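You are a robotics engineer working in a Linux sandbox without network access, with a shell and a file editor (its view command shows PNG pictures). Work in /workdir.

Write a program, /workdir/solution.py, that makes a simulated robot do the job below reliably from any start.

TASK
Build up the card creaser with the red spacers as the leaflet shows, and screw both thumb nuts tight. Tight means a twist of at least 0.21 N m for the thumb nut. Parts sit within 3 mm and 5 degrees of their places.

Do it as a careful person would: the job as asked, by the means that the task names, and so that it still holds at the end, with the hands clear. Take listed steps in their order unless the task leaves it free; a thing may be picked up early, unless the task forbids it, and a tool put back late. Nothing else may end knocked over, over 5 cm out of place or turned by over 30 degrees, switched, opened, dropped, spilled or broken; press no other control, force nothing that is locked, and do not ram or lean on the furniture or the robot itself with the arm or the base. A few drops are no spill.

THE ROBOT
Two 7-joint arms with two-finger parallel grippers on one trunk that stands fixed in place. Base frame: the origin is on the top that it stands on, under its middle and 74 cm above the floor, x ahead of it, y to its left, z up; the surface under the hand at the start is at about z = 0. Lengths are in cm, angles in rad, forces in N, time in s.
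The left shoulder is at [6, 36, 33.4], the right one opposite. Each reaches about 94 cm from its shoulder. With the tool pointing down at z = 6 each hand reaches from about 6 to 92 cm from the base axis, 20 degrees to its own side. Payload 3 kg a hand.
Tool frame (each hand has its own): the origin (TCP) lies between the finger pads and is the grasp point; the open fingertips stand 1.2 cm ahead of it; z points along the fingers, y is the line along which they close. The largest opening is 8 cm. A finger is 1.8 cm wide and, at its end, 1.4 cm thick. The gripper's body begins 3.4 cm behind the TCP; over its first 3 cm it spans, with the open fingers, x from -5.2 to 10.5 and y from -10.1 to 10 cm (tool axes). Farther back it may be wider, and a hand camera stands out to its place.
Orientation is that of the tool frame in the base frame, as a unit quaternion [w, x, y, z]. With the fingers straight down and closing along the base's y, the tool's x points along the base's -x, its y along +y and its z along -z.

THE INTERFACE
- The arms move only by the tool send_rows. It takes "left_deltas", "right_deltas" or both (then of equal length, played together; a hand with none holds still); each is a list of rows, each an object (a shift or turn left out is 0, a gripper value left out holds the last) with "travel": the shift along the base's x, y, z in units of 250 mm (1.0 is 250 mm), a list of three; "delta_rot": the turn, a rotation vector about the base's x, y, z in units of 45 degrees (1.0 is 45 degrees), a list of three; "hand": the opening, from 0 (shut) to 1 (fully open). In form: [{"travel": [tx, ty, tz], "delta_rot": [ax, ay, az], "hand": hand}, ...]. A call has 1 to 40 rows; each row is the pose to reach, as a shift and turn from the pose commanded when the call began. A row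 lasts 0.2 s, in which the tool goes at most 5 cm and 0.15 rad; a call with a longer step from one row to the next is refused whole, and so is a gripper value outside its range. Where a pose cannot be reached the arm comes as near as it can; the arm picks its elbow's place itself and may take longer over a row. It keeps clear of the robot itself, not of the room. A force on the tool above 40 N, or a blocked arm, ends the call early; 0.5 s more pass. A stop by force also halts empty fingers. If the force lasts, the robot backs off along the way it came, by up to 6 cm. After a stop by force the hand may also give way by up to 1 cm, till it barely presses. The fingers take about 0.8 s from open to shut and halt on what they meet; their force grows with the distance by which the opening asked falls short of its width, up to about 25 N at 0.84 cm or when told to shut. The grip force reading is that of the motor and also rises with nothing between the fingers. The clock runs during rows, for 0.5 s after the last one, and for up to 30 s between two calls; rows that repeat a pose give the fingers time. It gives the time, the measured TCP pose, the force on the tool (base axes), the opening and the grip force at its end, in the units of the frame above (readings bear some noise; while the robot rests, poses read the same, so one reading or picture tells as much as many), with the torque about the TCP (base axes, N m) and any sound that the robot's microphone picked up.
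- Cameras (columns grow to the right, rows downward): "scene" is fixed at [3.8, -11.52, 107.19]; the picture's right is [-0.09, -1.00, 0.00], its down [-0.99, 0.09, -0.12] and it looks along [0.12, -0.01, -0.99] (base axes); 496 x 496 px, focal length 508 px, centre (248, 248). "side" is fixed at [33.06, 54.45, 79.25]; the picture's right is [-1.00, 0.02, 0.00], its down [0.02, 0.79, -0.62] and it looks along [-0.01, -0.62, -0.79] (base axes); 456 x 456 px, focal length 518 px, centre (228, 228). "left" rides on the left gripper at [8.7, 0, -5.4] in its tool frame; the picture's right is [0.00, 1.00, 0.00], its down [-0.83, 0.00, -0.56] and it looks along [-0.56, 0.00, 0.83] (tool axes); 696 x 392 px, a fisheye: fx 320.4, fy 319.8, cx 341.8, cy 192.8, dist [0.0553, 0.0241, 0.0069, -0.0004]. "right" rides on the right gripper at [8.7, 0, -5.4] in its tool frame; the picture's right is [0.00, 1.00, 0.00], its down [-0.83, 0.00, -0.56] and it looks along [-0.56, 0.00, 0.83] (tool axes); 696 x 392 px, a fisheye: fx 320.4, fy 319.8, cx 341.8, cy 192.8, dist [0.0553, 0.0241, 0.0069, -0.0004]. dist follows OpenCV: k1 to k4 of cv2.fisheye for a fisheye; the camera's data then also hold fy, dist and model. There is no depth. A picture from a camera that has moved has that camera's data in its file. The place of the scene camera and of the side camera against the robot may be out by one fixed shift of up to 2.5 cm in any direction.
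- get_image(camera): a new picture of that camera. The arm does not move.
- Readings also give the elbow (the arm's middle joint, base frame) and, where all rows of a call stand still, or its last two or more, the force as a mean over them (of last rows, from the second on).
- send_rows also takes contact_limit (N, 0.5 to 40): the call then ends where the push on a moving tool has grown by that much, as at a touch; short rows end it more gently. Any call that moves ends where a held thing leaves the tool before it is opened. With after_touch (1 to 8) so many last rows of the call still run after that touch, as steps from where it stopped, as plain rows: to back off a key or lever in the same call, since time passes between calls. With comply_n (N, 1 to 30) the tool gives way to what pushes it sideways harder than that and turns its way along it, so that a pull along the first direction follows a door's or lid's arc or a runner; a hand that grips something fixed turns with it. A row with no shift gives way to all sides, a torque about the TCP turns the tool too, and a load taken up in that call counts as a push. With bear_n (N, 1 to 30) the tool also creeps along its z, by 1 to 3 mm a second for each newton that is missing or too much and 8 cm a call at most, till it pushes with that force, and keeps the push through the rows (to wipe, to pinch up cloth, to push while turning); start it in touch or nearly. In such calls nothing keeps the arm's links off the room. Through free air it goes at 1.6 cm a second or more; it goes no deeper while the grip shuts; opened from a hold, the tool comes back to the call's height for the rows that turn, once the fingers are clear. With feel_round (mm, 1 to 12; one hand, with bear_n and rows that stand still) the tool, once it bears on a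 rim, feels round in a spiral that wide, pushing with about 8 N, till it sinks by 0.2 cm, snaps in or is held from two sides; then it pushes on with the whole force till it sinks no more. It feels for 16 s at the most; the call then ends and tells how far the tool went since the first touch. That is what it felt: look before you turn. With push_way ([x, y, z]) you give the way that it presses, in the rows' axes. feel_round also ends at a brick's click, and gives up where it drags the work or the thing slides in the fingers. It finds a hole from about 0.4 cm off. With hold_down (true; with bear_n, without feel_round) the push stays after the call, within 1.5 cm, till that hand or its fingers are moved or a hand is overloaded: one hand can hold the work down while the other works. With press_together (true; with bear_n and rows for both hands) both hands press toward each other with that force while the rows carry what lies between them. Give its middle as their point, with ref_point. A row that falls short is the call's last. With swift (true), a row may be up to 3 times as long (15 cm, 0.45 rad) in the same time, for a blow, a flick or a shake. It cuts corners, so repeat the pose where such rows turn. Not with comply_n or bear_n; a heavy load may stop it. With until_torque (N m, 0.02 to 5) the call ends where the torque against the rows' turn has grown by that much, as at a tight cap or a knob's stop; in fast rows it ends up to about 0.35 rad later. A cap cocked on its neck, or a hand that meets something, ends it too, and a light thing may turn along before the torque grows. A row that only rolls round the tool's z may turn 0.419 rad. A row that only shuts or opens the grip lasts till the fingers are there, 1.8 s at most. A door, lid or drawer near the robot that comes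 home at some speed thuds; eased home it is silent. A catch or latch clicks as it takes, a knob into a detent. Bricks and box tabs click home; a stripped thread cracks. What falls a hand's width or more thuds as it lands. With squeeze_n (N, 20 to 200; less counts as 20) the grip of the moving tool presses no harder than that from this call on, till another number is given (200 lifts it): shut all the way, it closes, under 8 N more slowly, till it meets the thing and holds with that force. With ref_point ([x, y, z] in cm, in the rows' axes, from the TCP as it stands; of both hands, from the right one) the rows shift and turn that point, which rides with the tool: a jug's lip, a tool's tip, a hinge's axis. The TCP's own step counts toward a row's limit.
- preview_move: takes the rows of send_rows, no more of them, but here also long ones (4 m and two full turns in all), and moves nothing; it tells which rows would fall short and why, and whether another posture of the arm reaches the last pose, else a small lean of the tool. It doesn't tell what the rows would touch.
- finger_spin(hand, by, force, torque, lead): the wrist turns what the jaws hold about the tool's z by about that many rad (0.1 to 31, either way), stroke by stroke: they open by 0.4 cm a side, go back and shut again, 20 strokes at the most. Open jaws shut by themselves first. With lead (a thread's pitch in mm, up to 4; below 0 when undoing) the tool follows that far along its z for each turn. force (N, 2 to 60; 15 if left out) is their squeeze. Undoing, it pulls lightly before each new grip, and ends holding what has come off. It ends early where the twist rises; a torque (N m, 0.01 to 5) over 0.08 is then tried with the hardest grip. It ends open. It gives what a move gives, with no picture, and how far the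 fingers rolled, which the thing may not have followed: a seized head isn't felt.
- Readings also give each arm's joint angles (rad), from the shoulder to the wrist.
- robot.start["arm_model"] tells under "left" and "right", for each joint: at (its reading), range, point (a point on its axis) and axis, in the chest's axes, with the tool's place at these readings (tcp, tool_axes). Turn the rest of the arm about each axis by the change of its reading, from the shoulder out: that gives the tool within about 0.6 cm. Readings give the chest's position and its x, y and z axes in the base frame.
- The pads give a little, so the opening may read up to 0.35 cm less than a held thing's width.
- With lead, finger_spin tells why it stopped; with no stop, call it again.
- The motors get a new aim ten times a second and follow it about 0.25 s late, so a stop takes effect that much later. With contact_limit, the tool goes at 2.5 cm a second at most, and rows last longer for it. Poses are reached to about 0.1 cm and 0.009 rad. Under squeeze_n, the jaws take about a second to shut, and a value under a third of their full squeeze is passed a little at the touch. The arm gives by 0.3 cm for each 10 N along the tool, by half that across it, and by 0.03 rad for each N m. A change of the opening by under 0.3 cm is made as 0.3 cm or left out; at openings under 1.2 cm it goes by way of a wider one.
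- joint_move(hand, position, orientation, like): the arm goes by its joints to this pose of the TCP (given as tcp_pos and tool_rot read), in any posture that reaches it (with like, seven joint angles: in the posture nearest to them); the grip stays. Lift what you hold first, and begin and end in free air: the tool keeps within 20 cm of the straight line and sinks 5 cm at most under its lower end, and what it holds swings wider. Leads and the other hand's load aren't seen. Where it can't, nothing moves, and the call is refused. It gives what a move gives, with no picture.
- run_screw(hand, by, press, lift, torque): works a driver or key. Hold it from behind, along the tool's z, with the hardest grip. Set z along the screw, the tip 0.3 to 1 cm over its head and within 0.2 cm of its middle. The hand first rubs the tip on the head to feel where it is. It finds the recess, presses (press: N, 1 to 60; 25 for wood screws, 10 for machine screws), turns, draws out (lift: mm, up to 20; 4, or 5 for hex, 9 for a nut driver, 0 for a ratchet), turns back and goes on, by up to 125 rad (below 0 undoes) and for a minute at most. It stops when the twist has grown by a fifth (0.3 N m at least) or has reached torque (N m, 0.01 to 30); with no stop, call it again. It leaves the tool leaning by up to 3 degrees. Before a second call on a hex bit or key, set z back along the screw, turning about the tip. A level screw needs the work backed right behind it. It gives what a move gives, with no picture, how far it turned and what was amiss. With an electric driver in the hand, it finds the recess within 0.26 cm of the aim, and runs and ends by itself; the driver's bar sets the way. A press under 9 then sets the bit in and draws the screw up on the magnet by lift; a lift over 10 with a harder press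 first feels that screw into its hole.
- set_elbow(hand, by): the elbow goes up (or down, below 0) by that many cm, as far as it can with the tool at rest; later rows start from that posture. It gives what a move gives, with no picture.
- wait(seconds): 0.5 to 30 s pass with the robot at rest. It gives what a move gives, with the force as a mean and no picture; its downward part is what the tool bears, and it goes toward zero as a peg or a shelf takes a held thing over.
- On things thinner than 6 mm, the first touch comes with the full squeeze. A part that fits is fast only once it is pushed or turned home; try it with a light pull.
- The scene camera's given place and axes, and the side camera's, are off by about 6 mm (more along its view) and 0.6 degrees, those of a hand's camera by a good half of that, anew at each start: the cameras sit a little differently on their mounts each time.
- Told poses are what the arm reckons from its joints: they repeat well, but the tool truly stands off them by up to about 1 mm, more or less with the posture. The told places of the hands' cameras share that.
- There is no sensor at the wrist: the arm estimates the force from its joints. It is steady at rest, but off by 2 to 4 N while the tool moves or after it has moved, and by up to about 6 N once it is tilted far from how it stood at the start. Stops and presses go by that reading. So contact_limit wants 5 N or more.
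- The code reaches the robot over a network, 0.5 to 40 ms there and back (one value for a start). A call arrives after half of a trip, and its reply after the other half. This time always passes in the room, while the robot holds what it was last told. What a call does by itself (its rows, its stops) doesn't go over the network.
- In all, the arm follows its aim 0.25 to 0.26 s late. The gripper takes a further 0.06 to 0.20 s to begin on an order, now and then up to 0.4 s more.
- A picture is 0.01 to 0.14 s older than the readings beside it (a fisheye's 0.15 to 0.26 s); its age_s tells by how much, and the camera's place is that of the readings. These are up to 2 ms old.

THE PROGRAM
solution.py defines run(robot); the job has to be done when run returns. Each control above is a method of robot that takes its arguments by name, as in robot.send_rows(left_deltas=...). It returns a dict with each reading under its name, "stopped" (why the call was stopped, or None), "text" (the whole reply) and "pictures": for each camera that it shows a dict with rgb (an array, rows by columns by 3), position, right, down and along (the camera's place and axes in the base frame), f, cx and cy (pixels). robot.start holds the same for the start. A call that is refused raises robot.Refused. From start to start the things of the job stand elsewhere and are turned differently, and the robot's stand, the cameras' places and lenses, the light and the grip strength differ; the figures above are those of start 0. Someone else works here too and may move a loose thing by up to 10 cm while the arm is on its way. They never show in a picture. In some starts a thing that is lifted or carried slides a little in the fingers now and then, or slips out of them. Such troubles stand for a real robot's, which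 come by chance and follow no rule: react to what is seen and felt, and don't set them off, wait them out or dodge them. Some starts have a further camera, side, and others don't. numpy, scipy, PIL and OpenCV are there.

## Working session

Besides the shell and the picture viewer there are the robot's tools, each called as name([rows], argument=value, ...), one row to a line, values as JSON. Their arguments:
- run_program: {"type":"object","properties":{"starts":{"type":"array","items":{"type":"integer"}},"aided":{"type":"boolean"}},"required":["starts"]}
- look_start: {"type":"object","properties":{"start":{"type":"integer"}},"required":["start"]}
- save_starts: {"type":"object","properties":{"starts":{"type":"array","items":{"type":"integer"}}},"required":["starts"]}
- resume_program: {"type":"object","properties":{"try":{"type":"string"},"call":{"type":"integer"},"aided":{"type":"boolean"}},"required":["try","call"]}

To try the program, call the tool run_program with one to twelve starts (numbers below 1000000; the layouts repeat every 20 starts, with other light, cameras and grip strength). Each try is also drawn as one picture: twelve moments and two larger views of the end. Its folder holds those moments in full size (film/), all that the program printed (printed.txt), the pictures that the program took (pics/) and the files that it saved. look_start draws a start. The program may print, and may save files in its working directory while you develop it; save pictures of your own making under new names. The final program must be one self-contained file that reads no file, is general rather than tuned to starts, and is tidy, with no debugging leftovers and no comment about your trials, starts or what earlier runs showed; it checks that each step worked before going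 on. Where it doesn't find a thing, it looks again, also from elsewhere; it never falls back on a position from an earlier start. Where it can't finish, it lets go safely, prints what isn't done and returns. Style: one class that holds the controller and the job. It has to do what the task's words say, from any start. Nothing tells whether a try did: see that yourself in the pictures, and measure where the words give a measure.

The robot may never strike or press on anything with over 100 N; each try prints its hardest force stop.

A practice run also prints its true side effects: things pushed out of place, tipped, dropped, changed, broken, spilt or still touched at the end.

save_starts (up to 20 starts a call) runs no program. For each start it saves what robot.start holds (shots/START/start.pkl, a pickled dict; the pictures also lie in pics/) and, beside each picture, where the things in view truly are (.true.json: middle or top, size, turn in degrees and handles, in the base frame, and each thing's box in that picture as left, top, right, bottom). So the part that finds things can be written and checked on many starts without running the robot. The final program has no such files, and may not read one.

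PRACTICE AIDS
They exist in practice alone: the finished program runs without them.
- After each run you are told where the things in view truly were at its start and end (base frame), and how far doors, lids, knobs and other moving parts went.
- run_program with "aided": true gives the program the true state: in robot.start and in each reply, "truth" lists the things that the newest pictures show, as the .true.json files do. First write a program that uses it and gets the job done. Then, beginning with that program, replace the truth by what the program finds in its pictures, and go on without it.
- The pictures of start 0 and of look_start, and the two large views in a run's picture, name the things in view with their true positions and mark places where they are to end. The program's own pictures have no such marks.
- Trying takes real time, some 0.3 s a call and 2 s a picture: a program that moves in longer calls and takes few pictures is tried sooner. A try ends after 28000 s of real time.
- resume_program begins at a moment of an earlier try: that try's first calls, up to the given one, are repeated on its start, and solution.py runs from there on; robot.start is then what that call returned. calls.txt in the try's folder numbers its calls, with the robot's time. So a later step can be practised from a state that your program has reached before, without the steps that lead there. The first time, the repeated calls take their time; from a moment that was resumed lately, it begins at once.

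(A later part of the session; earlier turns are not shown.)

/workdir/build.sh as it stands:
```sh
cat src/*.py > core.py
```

run_program(starts=[4,13], aided=true)

```text
start 4: the program ran to its end; ended at 96 s after 67 calls; force stops 0; side effects: none; picture: runs/013_start4/film.png
truly, at the start (base frame, cm): steel collar middle [29.0, -31.4, 0.6], turned 141.0 degrees; creasing wheel middle [35.0, -0.3, 0.8], turned 175.0 degrees; long spacer middle [23.6, 12.2, 2.4], turned -92.0 degrees; creasing wheel middle [23.2, 27.0, 0.8], turned -29.0 degrees; steel collar middle [46.4, 20.1, 0.6], turned -54.0 degrees; steel collar middle [29.5, -25.1, 0.6], turned -76.0 degrees; rubber roller middle [7.4, -19.3, 0.8], turned -79.0 degrees; long spacer middle [33.4, -43.1, 2.4], turned 23.0 degrees; rubber roller middle [17.3, -28.8, 0.8], turned -8.0 degrees; steel collar middle [14.0, -4.8, 0.6], turned 123.0 degrees; shaft bridge middle [48.6, -40.2, 0.5], turned -44.0 degrees; thumb nut middle [40.0, -25.3, 0.9], turned -5.0 degrees; thumb nut middle [32.2, 9.0, 0.9], turned 46.0 degrees; creaser leaflet middle [57.4, -10.8, 13.3], turned -89.0 degrees; short spacer middle [25.0, -45.0, 1.6], turned -90.0 degrees
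truly, at the end (base frame, cm): steel collar middle [29.0, -31.4, 0.6], turned 141.0 degrees; creasing wheel middle [35.0, -0.3, 0.8], turned 175.0 degrees; long spacer middle [23.6, 12.2, 2.4], turned -92.0 degrees; creasing wheel middle [23.2, 27.0, 0.8], turned -29.0 degrees; steel collar middle [46.4, 20.1, 0.6], turned -54.0 degrees; steel collar middle [29.5, -25.1, 0.6], turned -76.0 degrees; rubber roller middle [7.4, -19.3, 0.8], turned -79.0 degrees; long spacer middle [33.4, -43.1, 2.4], turned 23.0 degrees; rubber roller middle [17.3, -28.8, 0.8], turned -8.0 degrees; steel collar middle [14.0, -4.8, 0.6], turned 123.0 degrees; shaft bridge middle [48.6, -40.2, 0.5], turned -44.0 degrees; thumb nut middle [40.0, -25.3, 0.9], turned -5.0 degrees; thumb nut middle [32.2, 9.0, 0.9], turned 46.0 degrees
left (14, -18, 32, -90, 15) the robot refused joint_move: it found no way there; nothing moved
right (14, -18, 32, -90, 15) the robot refused joint_move: it found no way there; nothing moved
right [ 24.  16.  18. -90.   0.] the right hand does not reach [ 24. -16.  18.]
right [ 24.  10.  18. -90.   0.] the right hand does not reach [ 24. -10.  18.]
real 53 15:17:16 base [ 24.1 -13.3]

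start 13: the program ran to its end; ended at 93 s after 69 calls; force stops 0; side effects: none; picture: runs/013_start13/film.png
truly, at the start (base frame, cm): steel collar middle [12.0, 12.5, 0.6], turned -158.0 degrees; creasing wheel middle [40.6, 28.5, 0.8], turned 156.0 degrees; long spacer middle [15.9, 29.7, 2.4], turned -74.0 degrees; creasing wheel middle [32.6, 45.0, 0.8], turned -46.0 degrees; steel collar middle [26.9, 26.7, 0.6], turned 81.0 degrees; steel collar middle [17.3, -30.0, 0.6], turned 140.0 degrees; rubber roller middle [35.8, 15.7, 0.8], turned 153.0 degrees; long spacer middle [23.0, -20.0, 2.4], turned -11.0 degrees; rubber roller middle [42.0, -11.8, 0.8], turned 137.0 degrees; steel collar middle [8.2, -15.2, 0.6], turned -95.0 degrees; shaft bridge middle [31.4, 0.4, 0.5], turned -105.0 degrees; thumb nut middle [42.6, -0.6, 0.9], turned 144.0 degrees; thumb nut middle [12.7, -3.3, 0.9], turned -162.0 degrees; short spacer middle [25.0, 39.0, 1.6], turned -90.0 degrees
truly, at the end (base frame, cm): steel collar middle [12.0, 12.5, 0.6], turned -158.0 degrees; creasing wheel middle [40.6, 28.5, 0.8], turned 156.0 degrees; long spacer middle [15.9, 29.7, 2.4], turned -74.0 degrees; creasing wheel middle [32.6, 45.0, 0.8], turned -46.0 degrees; steel collar middle [26.9, 26.7, 0.6], turned 81.0 degrees; steel collar middle [17.3, -30.0, 0.6], turned 140.0 degrees; rubber roller middle [35.8, 15.7, 0.8], turned 153.0 degrees; long spacer middle [23.0, -20.0, 2.4], turned -11.0 degrees; rubber roller middle [42.0, -11.8, 0.8], turned 137.0 degrees; steel collar middle [8.2, -15.2, 0.6], turned -95.0 degrees; shaft bridge middle [31.4, 0.4, 0.5], turned -105.0 degrees; thumb nut middle [42.6, -0.6, 0.9], turned 144.0 degrees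; thumb nut middle [12.7, -3.3, 0.9], turned -162.0 degrees
left (14, -18, 32, -90, 15) the robot refused joint_move: it found no way there; nothing moved
left [ 25.  14.  18. -90.   0.] the left hand does not reach [25. 14. 18.]
right (14, -18, 32, -90, 15) the robot refused joint_move: it found no way there; nothing moved
real 53 15:17:16 base [25.3 11.3]
```

```bash
cd /workdir; python3 -c "
import pickle,numpy as np
np.set_printoptions(precision=2,suppress=True)
C=pickle.load(open('runs/013_start4/calls.pkl','rb')); t=0
for n,kw,r,dt in C[:40]:
    if n=='joint_move' and 't' in r:
        h=kw['hand']; print(n,h,np.array(kw['position']),'dt %.1f real %.1f'%(r['t']-t,dt),np.array(r[h+'_tcp_pos'])-kw['position'],np.array(r[h+'_joint angles'])-kw['like'])
    elif n=='get_image': print('  pic real %.1f'%dt,np.array(r[h+'_tcp_pos'])-p if h+'_tcp_pos' in r else '')
    if n=='joint_move': p=kw['position']
    t=r.get('t',t)
print(C[0][2]['text'][-300:])
"; sed -i 's/(14, -18, 32, -90, 15)/(13, -9, 34, -90, 10)/' src/00_head.py; sh build.sh
```

```text
joint_move right [ 37. -46.  46.] dt 2.1 real 0.7 [0.02 0.05 0.01] [ 0.01 -0.   -0.01 -0.   -0.   -0.    0.01]
joint_move left [53.59 33.07 42.53] dt 1.5 real 0.6 [-0.03  0.02 -0.02] [-0.   -0.    0.    0.01  0.   -0.01 -0.  ]
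joint_move left [37. 46. 46.] dt 1.7 real 0.6 [-0.04 -0.01 -0.01] [ 0.01  0.   -0.01 -0.   -0.01  0.01  0.  ]
joint_move left [36. 24. 34.] dt 1.7 real 0.9 [-0.08 -0.04  0.01] [-0.01 -0.01  0.01  0.    0.01 -0.   -0.  ]
  pic real 0.9 
joint_move left [26.  6. 34.] dt 3.9 real 1.3 [-0.03  0.02  0.04] [ 0.02 -0.   -0.01  0.   -0.01  0.    0.01]
  pic real 0.9 
joint_move left [20. -8. 34.] dt 3.2 real 1.1 [-0.01 -0.03  0.03] [-0.09  0.    0.08 -0.    0.    0.   -0.01]
  pic real 0.9 
joint_move left [42.  2. 36.] dt 1.9 real 0.7 [0.02 0.02 0.01] [ 0.2 -0.  -0.2  0.   0.  -0.   0. ]
  pic real 0.8 
joint_move left [45.5  22.74 36.59] dt 3.4 real 1.2 [ 0.   -0.03  0.01] [-0. -0.  0.  0.  0. -0. -0.]
joint_move left [40. 40. 34.] dt 3.4 real 1.4 [-0.04 -0.03 -0.02] [ 0. -0. -0. -0. -0.  0.  0.]
  pic real 0.9 
joint_move left [43.97 12.24 32.54] dt 2.8 real 1.0 [ 0.04 -0.   -0.03] [-0.01  0.    0.   -0.    0.    0.   -0.  ]
joint_move left [ 24.1  -16.15  26.  ] dt 2.7 real 1.2 [-0.   -0.03 -0.03] [-0.15  0.    0.15 -0.   -0.02  0.    0.01]
  pic real 0.9 
joint_move left [ 24.1  -10.45  17.5 ] dt 1.2 real 0.5 [0.03 0.04 0.02] [-0.14  0.    0.14 -0.   -0.03  0.    0.01]
  pic real 0.9 
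joint_move left [ 24.1  -16.15  17.5 ] dt 1.1 real 0.4 [ 0.03 -0.05  0.03] [-0.04  0.    0.04 -0.   -0.02  0.01  0.01]
  pic real 0.8 
joint_move left [ 24.1  -16.15  19.  ] dt 2.9 real 1.1 [ 0.04 -0.    0.  ] [-0.02 -0.    0.02  0.   -0.01 -0.    0.01]
  pic real 0.9 
joint_move left [ 26.1  -16.15  19.  ] dt 5.0 real 1.7 [-0.   -0.02  0.  ] [ 0.   -0.    0.   -0.   -0.    0.    0.01]
  pic real 0.8 
joint_move left [48.13 15.85 35.59] dt 2.2 real 0.8 [0.04 0.06 0.03] [-0.01 -0.    0.01  0.    0.   -0.   -0.  ]
joint_move left [37. 46. 46.] dt 1.9 real 0.8 [-0.02 -0.01 -0.04] [ 0.01 -0.   -0.01  0.   -0.   -0.    0.  ]
joint_move right [ 36. -24.  34.] dt 2.5 real 1.1 [ 0.   -0.03 -0.01] [-0.02 -0.    0.01  0.    0.   -0.   -0.01]
0.15, 0.34, 0.21]
right_opening: 8.01
right_grip_force: 0.1
right_joint angles: [-0.304, -0.742, -0.005, 2.41, -0.003, 1.471, -0.307]
right_elbow: [-8.59, -31.49, 62.31]
chest position: [-0.01, 0.01, 33.4]
chest axes: [[1.0, 0.0, 0.0], [0.0, 1.0, 0.0], [0.0, 0.0, 1.0]]
head pan, tilt: [-0.091, 1.14]
```

run_program(starts=[21,22,25,26,27,28,29,30,31], aided=true)

```text
start 21: the program ran to its end; ended at 101 s after 77 calls; force stops 0; side effects: none; picture: runs/014_start21/film.png
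truly, at the start (base frame, cm): steel collar middle [31.4, 37.9, 0.6], turned 99.0 degrees; creasing wheel middle [6.8, 12.4, 0.8], turned -142.0 degrees; long spacer middle [26.6, 27.3, 2.4], turned -90.0 degrees; creasing wheel middle [44.9, 43.7, 0.8], turned -177.0 degrees; steel collar middle [30.4, 21.7, 0.6], turned 65.0 degrees; steel collar middle [11.8, -18.0, 0.6], turned 159.0 degrees; rubber roller middle [32.6, -29.4, 0.8], turned -173.0 degrees; long spacer middle [24.4, -14.2, 2.4], turned 86.0 degrees; rubber roller middle [37.4, -0.4, 0.8], turned -109.0 degrees; steel collar middle [37.6, 25.9, 0.6], turned -167.0 degrees; shaft bridge middle [38.6, 12.1, 0.5], turned 113.0 degrees; thumb nut middle [47.0, 26.4, 0.9], turned 103.0 degrees; thumb nut middle [21.3, -8.1, 0.9], turned -55.0 degrees; creaser leaflet middle [58.4, -3.3, 13.3], turned -87.0 degrees; short spacer middle [25.0, 39.0, 1.6], turned -90.0 degrees
truly, at the end (base frame, cm): steel collar middle [31.4, 37.9, 0.6], turned 99.0 degrees; creasing wheel middle [6.8, 12.4, 0.8], turned -142.0 degrees; long spacer middle [26.6, 27.3, 2.4], turned -90.0 degrees; creasing wheel middle [44.9, 43.7, 0.8], turned -177.0 degrees; steel collar middle [30.4, 21.7, 0.6], turned 65.0 degrees; steel collar middle [11.8, -18.0, 0.6], turned 159.0 degrees; rubber roller middle [32.6, -29.4, 0.8], turned -173.0 degrees; long spacer middle [24.4, -14.2, 2.4], turned 86.0 degrees; rubber roller middle [37.4, -0.4, 0.8], turned -109.0 degrees; steel collar middle [37.6, 25.9, 0.6], turned -167.0 degrees; shaft bridge middle [38.6, 12.1, 0.5], turned 113.0 degrees; thumb nut middle [47.0, 26.4, 0.9], turned 103.0 degrees; thumb nut middle [21.3, -8.1, 0.9], turned -55.0 degrees
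real 64 15:19:09 base [31.3  7.6]

start 22: the program ran to its end; ended at 102 s after 77 calls; force stops 0; side effects: none; picture: runs/014_start22/film.png
truly, at the start (base frame, cm): steel collar middle [14.0, 25.5, 0.6], turned -2.0 degrees; creasing wheel middle [24.6, 36.1, 0.8], turned -89.0 degrees; long spacer middle [9.6, 16.6, 2.4], turned 30.0 degrees; creasing wheel middle [33.7, 12.0, 0.8], turned -99.0 degrees; steel collar middle [31.9, 32.8, 0.6], turned 162.0 degrees; steel collar middle [10.9, 9.8, 0.6], turned 177.0 degrees; rubber roller middle [35.7, -18.4, 0.8], turned -170.0 degrees; long spacer middle [39.2, -28.4, 2.4], turned -113.0 degrees; rubber roller middle [11.4, -12.3, 0.8], turned -103.0 degrees; steel collar middle [36.2, -41.8, 0.6], turned 82.0 degrees; shaft bridge middle [24.4, 18.9, 0.5], turned -75.0 degrees; thumb nut middle [28.5, -15.3, 0.9], turned 134.0 degrees; thumb nut middle [16.7, -22.4, 0.9], turned -21.0 degrees; creaser leaflet middle [56.2, -9.7, 13.3], turned -102.0 degrees
truly, at the end (base frame, cm): steel collar middle [14.0, 25.5, 0.6], turned -2.0 degrees; creasing wheel middle [24.6, 36.1, 0.8], turned -89.0 degrees; long spacer middle [9.6, 16.6, 2.4], turned 30.0 degrees; creasing wheel middle [33.7, 12.0, 0.8], turned -99.0 degrees; steel collar middle [31.9, 32.8, 0.6], turned 162.0 degrees; steel collar middle [10.9, 9.8, 0.6], turned 177.0 degrees; rubber roller middle [35.7, -18.4, 0.8], turned -170.0 degrees; long spacer middle [39.2, -28.4, 2.4], turned -113.0 degrees; rubber roller middle [11.4, -12.3, 0.8], turned -103.0 degrees; steel collar middle [36.2, -41.8, 0.6], turned 82.0 degrees; shaft bridge middle [24.4, 18.9, 0.5], turned -75.0 degrees; thumb nut middle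 [28.5, -15.3, 0.9], turned 134.0 degrees; thumb nut middle [16.7, -22.4, 0.9], turned -21.0 degrees
solution.py:19: RuntimeWarning: invalid value encountered in divide
  f=vis.sample(v.rgb,vis.proj(v,X)); m=((f[...,1]-f[...,0])/f.sum(2)>.06).astype(np.uint8); m=cv2.morphologyEx(cv2.morphologyEx(m,cv2.MORPH_CLOSE,np.ones((13,13))),cv2.MORPH_OPEN,np.ones((25,25)))
real 66 15:19:16 base [24.8 -5. ]

start 25: the program ran to its end; ended at 102 s after 77 calls; force stops 0; side effects: none; picture: runs/014_start25/film.png
truly, at the start (base frame, cm): steel collar middle [29.7, 8.5, 0.6], turned -47.0 degrees; creasing wheel middle [11.3, 5.5, 0.8], turned 179.0 degrees; long spacer middle [38.8, 28.8, 2.4], turned 48.0 degrees; creasing wheel middle [32.1, 31.4, 0.8], turned 177.0 degrees; steel collar middle [32.8, 3.1, 0.6], turned 173.0 degrees; steel collar middle [23.8, -20.5, 0.6], turned -41.0 degrees; rubber roller middle [32.3, -29.3, 0.8], turned -72.0 degrees; long spacer middle [22.2, -29.2, 2.4], turned 98.0 degrees; rubber roller middle [47.4, -32.4, 0.8], turned 121.0 degrees; steel collar middle [30.5, -5.3, 0.6], turned -132.0 degrees; shaft bridge middle [33.2, -16.5, 0.5], turned -75.0 degrees; thumb nut middle [41.9, -2.0, 0.9], turned -176.0 degrees; thumb nut middle [15.0, -19.7, 0.9], turned 105.0 degrees; creaser leaflet middle [57.2, 1.2, 13.3], turned -87.0 degrees
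truly, at the end (base frame, cm): steel collar middle [29.7, 8.5, 0.6], turned -47.0 degrees; creasing wheel middle [11.3, 5.5, 0.8], turned 179.0 degrees; long spacer middle [38.8, 28.8, 2.4], turned 48.0 degrees; creasing wheel middle [32.1, 31.4, 0.8], turned 177.0 degrees; steel collar middle [32.8, 3.1, 0.6], turned 173.0 degrees; steel collar middle [23.8, -20.5, 0.6], turned -41.0 degrees; rubber roller middle [32.3, -29.3, 0.8], turned -72.0 degrees; long spacer middle [22.2, -29.2, 2.4], turned 98.0 degrees; rubber roller middle [47.4, -32.4, 0.8], turned 121.0 degrees; steel collar middle [30.5, -5.3, 0.6], turned -132.0 degrees; shaft bridge middle [33.2, -16.5, 0.5], turned -75.0 degrees; thumb nut middle [41.9, -2.0, 0.9], turned -176.0 degrees; thumb nut middle [15.0, -19.7, 0.9], turned 105.0 degrees
real 69 15:18:58 base [26.  -7.3]

start 26: the program ran to its end; ended at 103 s after 77 calls; force stops 0; side effects: none; picture: runs/014_start26/film.png
truly, at the start (base frame, cm): steel collar middle [42.9, 9.3, 0.6], turned -168.0 degrees; creasing wheel middle [10.5, 1.2, 0.8], turned 166.0 degrees; long spacer middle [27.3, 23.1, 2.4], turned -35.0 degrees; creasing wheel middle [39.8, 23.6, 0.8], turned 141.0 degrees; steel collar middle [15.9, -16.5, 0.6], turned -104.0 degrees; steel collar middle [32.7, -22.3, 0.6], turned -99.0 degrees; rubber roller middle [26.0, -26.4, 0.8], turned -96.0 degrees; long spacer middle [22.4, -14.1, 2.4], turned 49.0 degrees; rubber roller middle [39.7, -27.5, 0.8], turned -161.0 degrees; steel collar middle [32.2, -15.9, 0.6], turned -160.0 degrees; shaft bridge middle [37.3, 3.3, 0.5], turned -176.0 degrees; thumb nut middle [17.9, 18.1, 0.9], turned 1.0 degrees; thumb nut middle [35.9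, -43.8, 0.9], turned 119.0 degrees; creaser leaflet middle [58.6, 8.4, 13.3], turned -88.0 degrees
truly, at the end (base frame, cm): steel collar middle [42.9, 9.3, 0.6], turned -168.0 degrees; creasing wheel middle [10.5, 1.2, 0.8], turned 166.0 degrees; long spacer middle [27.3, 23.1, 2.4], turned -35.0 degrees; creasing wheel middle [39.8, 23.6, 0.8], turned 141.0 degrees; steel collar middle [15.9, -16.5, 0.6], turned -104.0 degrees; steel collar middle [32.7, -22.3, 0.6], turned -99.0 degrees; rubber roller middle [26.0, -26.4, 0.8], turned -96.0 degrees; long spacer middle [22.4, -14.1, 2.4], turned 49.0 degrees; rubber roller middle [39.7, -27.5, 0.8], turned -161.0 degrees; steel collar middle [32.2, -15.9, 0.6], turned -160.0 degrees; shaft bridge middle [37.3, 3.3, 0.5], turned -176.0 degrees; thumb nut middle [17.9, 18.1, 0.9], turned 1.0 degrees; thumb nut middle [35.9, -43.8, 0.9], turned 119.0 degrees
real 64 15:19:28 base [24.  -2.6]

start 27: the program ran to its end; ended at 100 s after 76 calls; force stops 0; side effects: none; picture: runs/014_start27/film.png
truly, at the start (base frame, cm): steel collar middle [35.2, 0.4, 0.6], turned 132.0 degrees; creasing wheel middle [7.5, 23.0, 0.8], turned 152.0 degrees; long spacer middle [28.5, 34.3, 2.4], turned 3.0 degrees; creasing wheel middle [22.6, 16.7, 0.8], turned 154.0 degrees; steel collar middle [38.2, 25.6, 0.6], turned 30.0 degrees; steel collar middle [37.1, -8.3, 0.6], turned 160.0 degrees; rubber roller middle [5.9, -13.0, 0.8], turned -68.0 degrees; long spacer middle [40.9, -44.5, 2.4], turned 70.0 degrees; rubber roller middle [10.6, -0.3, 0.8], turned 140.0 degrees; steel collar middle [41.9, -17.8, 0.6], turned 115.0 degrees; shaft bridge middle [33.2, -26.0, 0.5], turned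 127.0 degrees; thumb nut middle [36.0, -13.8, 0.9], turned -5.0 degrees; thumb nut middle [15.2, -25.4, 0.9], turned 73.0 degrees; creaser leaflet middle [57.0, -7.3, 13.3], turned -89.0 degrees; short spacer middle [25.0, -35.0, 1.6], turned -90.0 degrees
truly, at the end (base frame, cm): steel collar middle [35.2, 0.4, 0.6], turned 132.0 degrees; creasing wheel middle [7.5, 23.0, 0.8], turned 152.0 degrees; long spacer middle [28.5, 34.3, 2.4], turned 3.0 degrees; creasing wheel middle [22.6, 16.7, 0.8], turned 154.0 degrees; steel collar middle [38.2, 25.6, 0.6], turned 30.0 degrees; steel collar middle [37.1, -8.3, 0.6], turned 160.0 degrees; rubber roller middle [5.9, -13.0, 0.8], turned -68.0 degrees; long spacer middle [40.9, -44.5, 2.4], turned 70.0 degrees; rubber roller middle [10.6, -0.3, 0.8], turned 140.0 degrees; steel collar middle [41.9, -17.8, 0.6], turned 115.0 degrees; shaft bridge middle [33.2, -26.0, 0.5], turned 127.0 degrees; thumb nut middle [36.0, -13.8, 0.9], turned -5.0 degrees; thumb nut middle [15.2, -25.4, 0.9], turned 73.0 degrees
real 65 15:19:14 base [24.5 -5. ]

start 28: the program ran to its end; ended at 97 s after 71 calls; force stops 0; side effects: none; picture: runs/014_start28/film.png
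truly, at the start (base frame, cm): steel collar middle [38.4, -1.4, 0.6], turned 107.0 degrees; creasing wheel middle [23.3, 11.3, 0.8], turned 1.0 degrees; long spacer middle [33.6, 17.5, 2.4], turned 90.0 degrees; creasing wheel middle [11.3, -13.0, 0.8], turned -83.0 degrees; steel collar middle [32.1, -10.9, 0.6], turned -82.0 degrees; steel collar middle [23.1, 1.5, 0.6], turned 34.0 degrees; rubber roller middle [42.4, -43.4, 0.8], turned -173.0 degrees; long spacer middle [32.8, -36.9, 2.4], turned 96.0 degrees; rubber roller middle [32.3, -28.1, 0.8], turned -15.0 degrees; steel collar middle [32.4, -0.2, 0.6], turned -161.0 degrees; shaft bridge middle [20.5, -33.4, 0.5], turned -169.0 degrees; thumb nut middle [44.9, 17.6, 0.9], turned 16.0 degrees; thumb nut middle [16.5, 4.1, 0.9], turned -50.0 degrees; creaser leaflet middle [57.6, -14.5, 13.3], turned -91.0 degrees; short spacer middle [25.0, -45.0, 1.6], turned -90.0 degrees
truly, at the end (base frame, cm): steel collar middle [38.4, -1.4, 0.6], turned 107.0 degrees; creasing wheel middle [23.3, 11.3, 0.8], turned 1.0 degrees; long spacer middle [33.6, 17.5, 2.4], turned 90.0 degrees; creasing wheel middle [11.3, -13.0, 0.8], turned -83.0 degrees; steel collar middle [32.1, -10.9, 0.6], turned -82.0 degrees; steel collar middle [23.1, 1.5, 0.6], turned 34.0 degrees; rubber roller middle [42.4, -43.4, 0.8], turned -173.0 degrees; long spacer middle [32.8, -36.9, 2.4], turned 96.0 degrees; rubber roller middle [32.3, -28.1, 0.8], turned -15.0 degrees; steel collar middle [32.4, -0.2, 0.6], turned -161.0 degrees; shaft bridge middle [20.5, -33.4, 0.5], turned -169.0 degrees; thumb nut middle [44.9, 17.6, 0.9], turned 16.0 degrees; thumb nut middle [16.5, 4.1, 0.9], turned -50.0 degrees
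right [ 24.  16.  18. -90.   0.] the right hand does not reach [ 24. -16.  18.]
right [ 24.  10.  18. -90.   0.] the right hand does not reach [ 24. -10.  18.]
real 62 15:19:10 base [ 23.7 -13.2]

start 29: the program ran to its end; ended at 101 s after 76 calls; force stops 0; side effects: none; picture: runs/014_start29/film.png
truly, at the start (base frame, cm): steel collar middle [29.9, -17.4, 0.6], turned -40.0 degrees; creasing wheel middle [19.9, 17.5, 0.8], turned -87.0 degrees; long spacer middle [20.9, 9.7, 2.4], turned -143.0 degrees; creasing wheel middle [45.8, 32.0, 0.8], turned -175.0 degrees; steel collar middle [32.6, 10.4, 0.6], turned -128.0 degrees; steel collar middle [35.0, -9.1, 0.6], turned 79.0 degrees; rubber roller middle [37.1, -31.5, 0.8], turned 13.0 degrees; long spacer middle [49.6, -32.9, 2.4], turned -20.0 degrees; rubber roller middle [13.2, -16.4, 0.8], turned 96.0 degrees; steel collar middle [14.3, 2.6, 0.6], turned 81.0 degrees; shaft bridge middle [40.4, 21.1, 0.5], turned -135.0 degrees; thumb nut middle [21.5, -28.5, 0.9], turned 68.0 degrees; thumb nut middle [40.9, -18.2, 0.9], turned 103.0 degrees; creaser leaflet middle [57.0, -5.6, 13.3], turned -92.0 degrees
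truly, at the end (base frame, cm): steel collar middle [29.9, -17.4, 0.6], turned -40.0 degrees; creasing wheel middle [19.9, 17.5, 0.8], turned -87.0 degrees; long spacer middle [20.9, 9.7, 2.4], turned -143.0 degrees; creasing wheel middle [45.8, 32.0, 0.8], turned -175.0 degrees; steel collar middle [32.6, 10.4, 0.6], turned -128.0 degrees; steel collar middle [35.0, -9.1, 0.6], turned 79.0 degrees; rubber roller middle [37.1, -31.5, 0.8], turned 13.0 degrees; long spacer middle [49.6, -32.9, 2.4], turned -20.0 degrees; rubber roller middle [13.2, -16.4, 0.8], turned 96.0 degrees; steel collar middle [14.3, 2.6, 0.6], turned 81.0 degrees; shaft bridge middle [40.4, 21.1, 0.5], turned -135.0 degrees; thumb nut middle [21.5, -28.5, 0.9], turned 68.0 degrees; thumb nut middle [40.9, -18.2, 0.9], turned 103.0 degrees
real 67 15:18:55 base [24.5 -5.3]

start 30: the program ran to its end; ended at 103 s after 77 calls; force stops 0; side effects: none; picture: runs/014_start30/film.png
truly, at the start (base frame, cm): steel collar middle [22.3, -12.7, 0.6], turned 174.0 degrees; creasing wheel middle [16.5, 21.3, 0.8], turned 153.0 degrees; long spacer middle [23.7, 32.7, 2.4], turned 28.0 degrees; creasing wheel middle [39.2, 33.5, 0.8], turned 155.0 degrees; steel collar middle [31.5, 38.3, 0.6], turned 176.0 degrees; steel collar middle [35.5, -4.8, 0.6], turned -46.0 degrees; rubber roller middle [13.3, -7.0, 0.8], turned 34.0 degrees; long spacer middle [14.9, 11.1, 2.4], turned 165.0 degrees; rubber roller middle [31.2, -12.9, 0.8], turned -105.0 degrees; steel collar middle [40.7, -8.3, 0.6], turned -101.0 degrees; shaft bridge middle [36.7, 8.9, 0.5], turned -11.0 degrees; thumb nut middle [34.4, 2.9, 0.9], turned -88.0 degrees; thumb nut middle [26.9, -19.8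, 0.9], turned -120.0 degrees; creaser leaflet middle [58.5, 13.0, 13.3], turned -87.0 degrees; short spacer middle [25.0, -25.0, 1.6], turned -90.0 degrees
truly, at the end (base frame, cm): steel collar middle [22.3, -12.7, 0.6], turned 174.0 degrees; creasing wheel middle [16.5, 21.3, 0.8], turned 153.0 degrees; long spacer middle [23.7, 32.7, 2.4], turned 28.0 degrees; creasing wheel middle [39.2, 33.5, 0.8], turned 155.0 degrees; steel collar middle [31.5, 38.3, 0.6], turned 176.0 degrees; steel collar middle [35.5, -4.8, 0.6], turned -46.0 degrees; rubber roller middle [13.3, -7.0, 0.8], turned 34.0 degrees; long spacer middle [14.9, 11.1, 2.4], turned 165.0 degrees; rubber roller middle [31.2, -12.9, 0.8], turned -105.0 degrees; steel collar middle [40.7, -8.3, 0.6], turned -101.0 degrees; shaft bridge middle [36.7, 8.9, 0.5], turned -11.0 degrees; thumb nut middle [34.4, 2.9, 0.9], turned -88.0 degrees; thumb nut middle [26.9, -19.8, 0.9], turned -120.0 degrees
real 69 15:18:56 base [24.6  7. ]

start 31: the program ran to its end; ended at 101 s after 76 calls; force stops 0; side effects: none; picture: runs/014_start31/film.png
truly, at the start (base frame, cm): steel collar middle [36.8, 5.3, 0.6], turned 71.0 degrees; creasing wheel middle [5.9, 14.1, 0.8], turned -53.0 degrees; long spacer middle [32.4, 19.4, 2.4], turned -1.0 degrees; creasing wheel middle [35.7, -4.4, 0.8], turned 109.0 degrees; steel collar middle [10.9, 2.1, 0.6], turned -26.0 degrees; steel collar middle [12.9, -5.0, 0.6], turned 96.0 degrees; rubber roller middle [27.5, -24.8, 0.8], turned -136.0 degrees; long spacer middle [17.3, -15.8, 2.4], turned 104.0 degrees; rubber roller middle [37.6, -17.2, 0.8], turned 37.0 degrees; steel collar middle [14.0, -23.3, 0.6], turned 11.0 degrees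; shaft bridge middle [9.8, -12.6, 0.5], turned 134.0 degrees; thumb nut middle [36.6, 34.8, 0.9], turned -138.0 degrees; thumb nut middle [16.7, 10.9, 0.9], turned -165.0 degrees; creaser leaflet middle [55.9, -2.7, 13.3], turned -89.0 degrees; short spacer middle [25.0, -35.0, 1.6], turned -90.0 degrees
truly, at the end (base frame, cm): steel collar middle [36.8, 5.3, 0.6], turned 71.0 degrees; creasing wheel middle [5.9, 14.1, 0.8], turned -53.0 degrees; long spacer middle [32.4, 19.4, 2.4], turned -1.0 degrees; creasing wheel middle [35.7, -4.4, 0.8], turned 109.0 degrees; steel collar middle [10.9, 2.1, 0.6], turned -26.0 degrees; steel collar middle [12.9, -5.0, 0.6], turned 96.0 degrees; rubber roller middle [27.5, -24.8, 0.8], turned -136.0 degrees; long spacer middle [17.3, -15.8, 2.4], turned 104.0 degrees; rubber roller middle [37.6, -17.2, 0.8], turned 37.0 degrees; steel collar middle [14.0, -23.3, 0.6], turned 11.0 degrees; shaft bridge middle [9.8, -12.6, 0.5], turned 134.0 degrees; thumb nut middle [36.6, 34.8, 0.9], turned -138.0 degrees; thumb nut middle [16.7, 10.9, 0.9], turned -165.0 degrees
real 69 15:19:00 base [24.1 -3.1]
```

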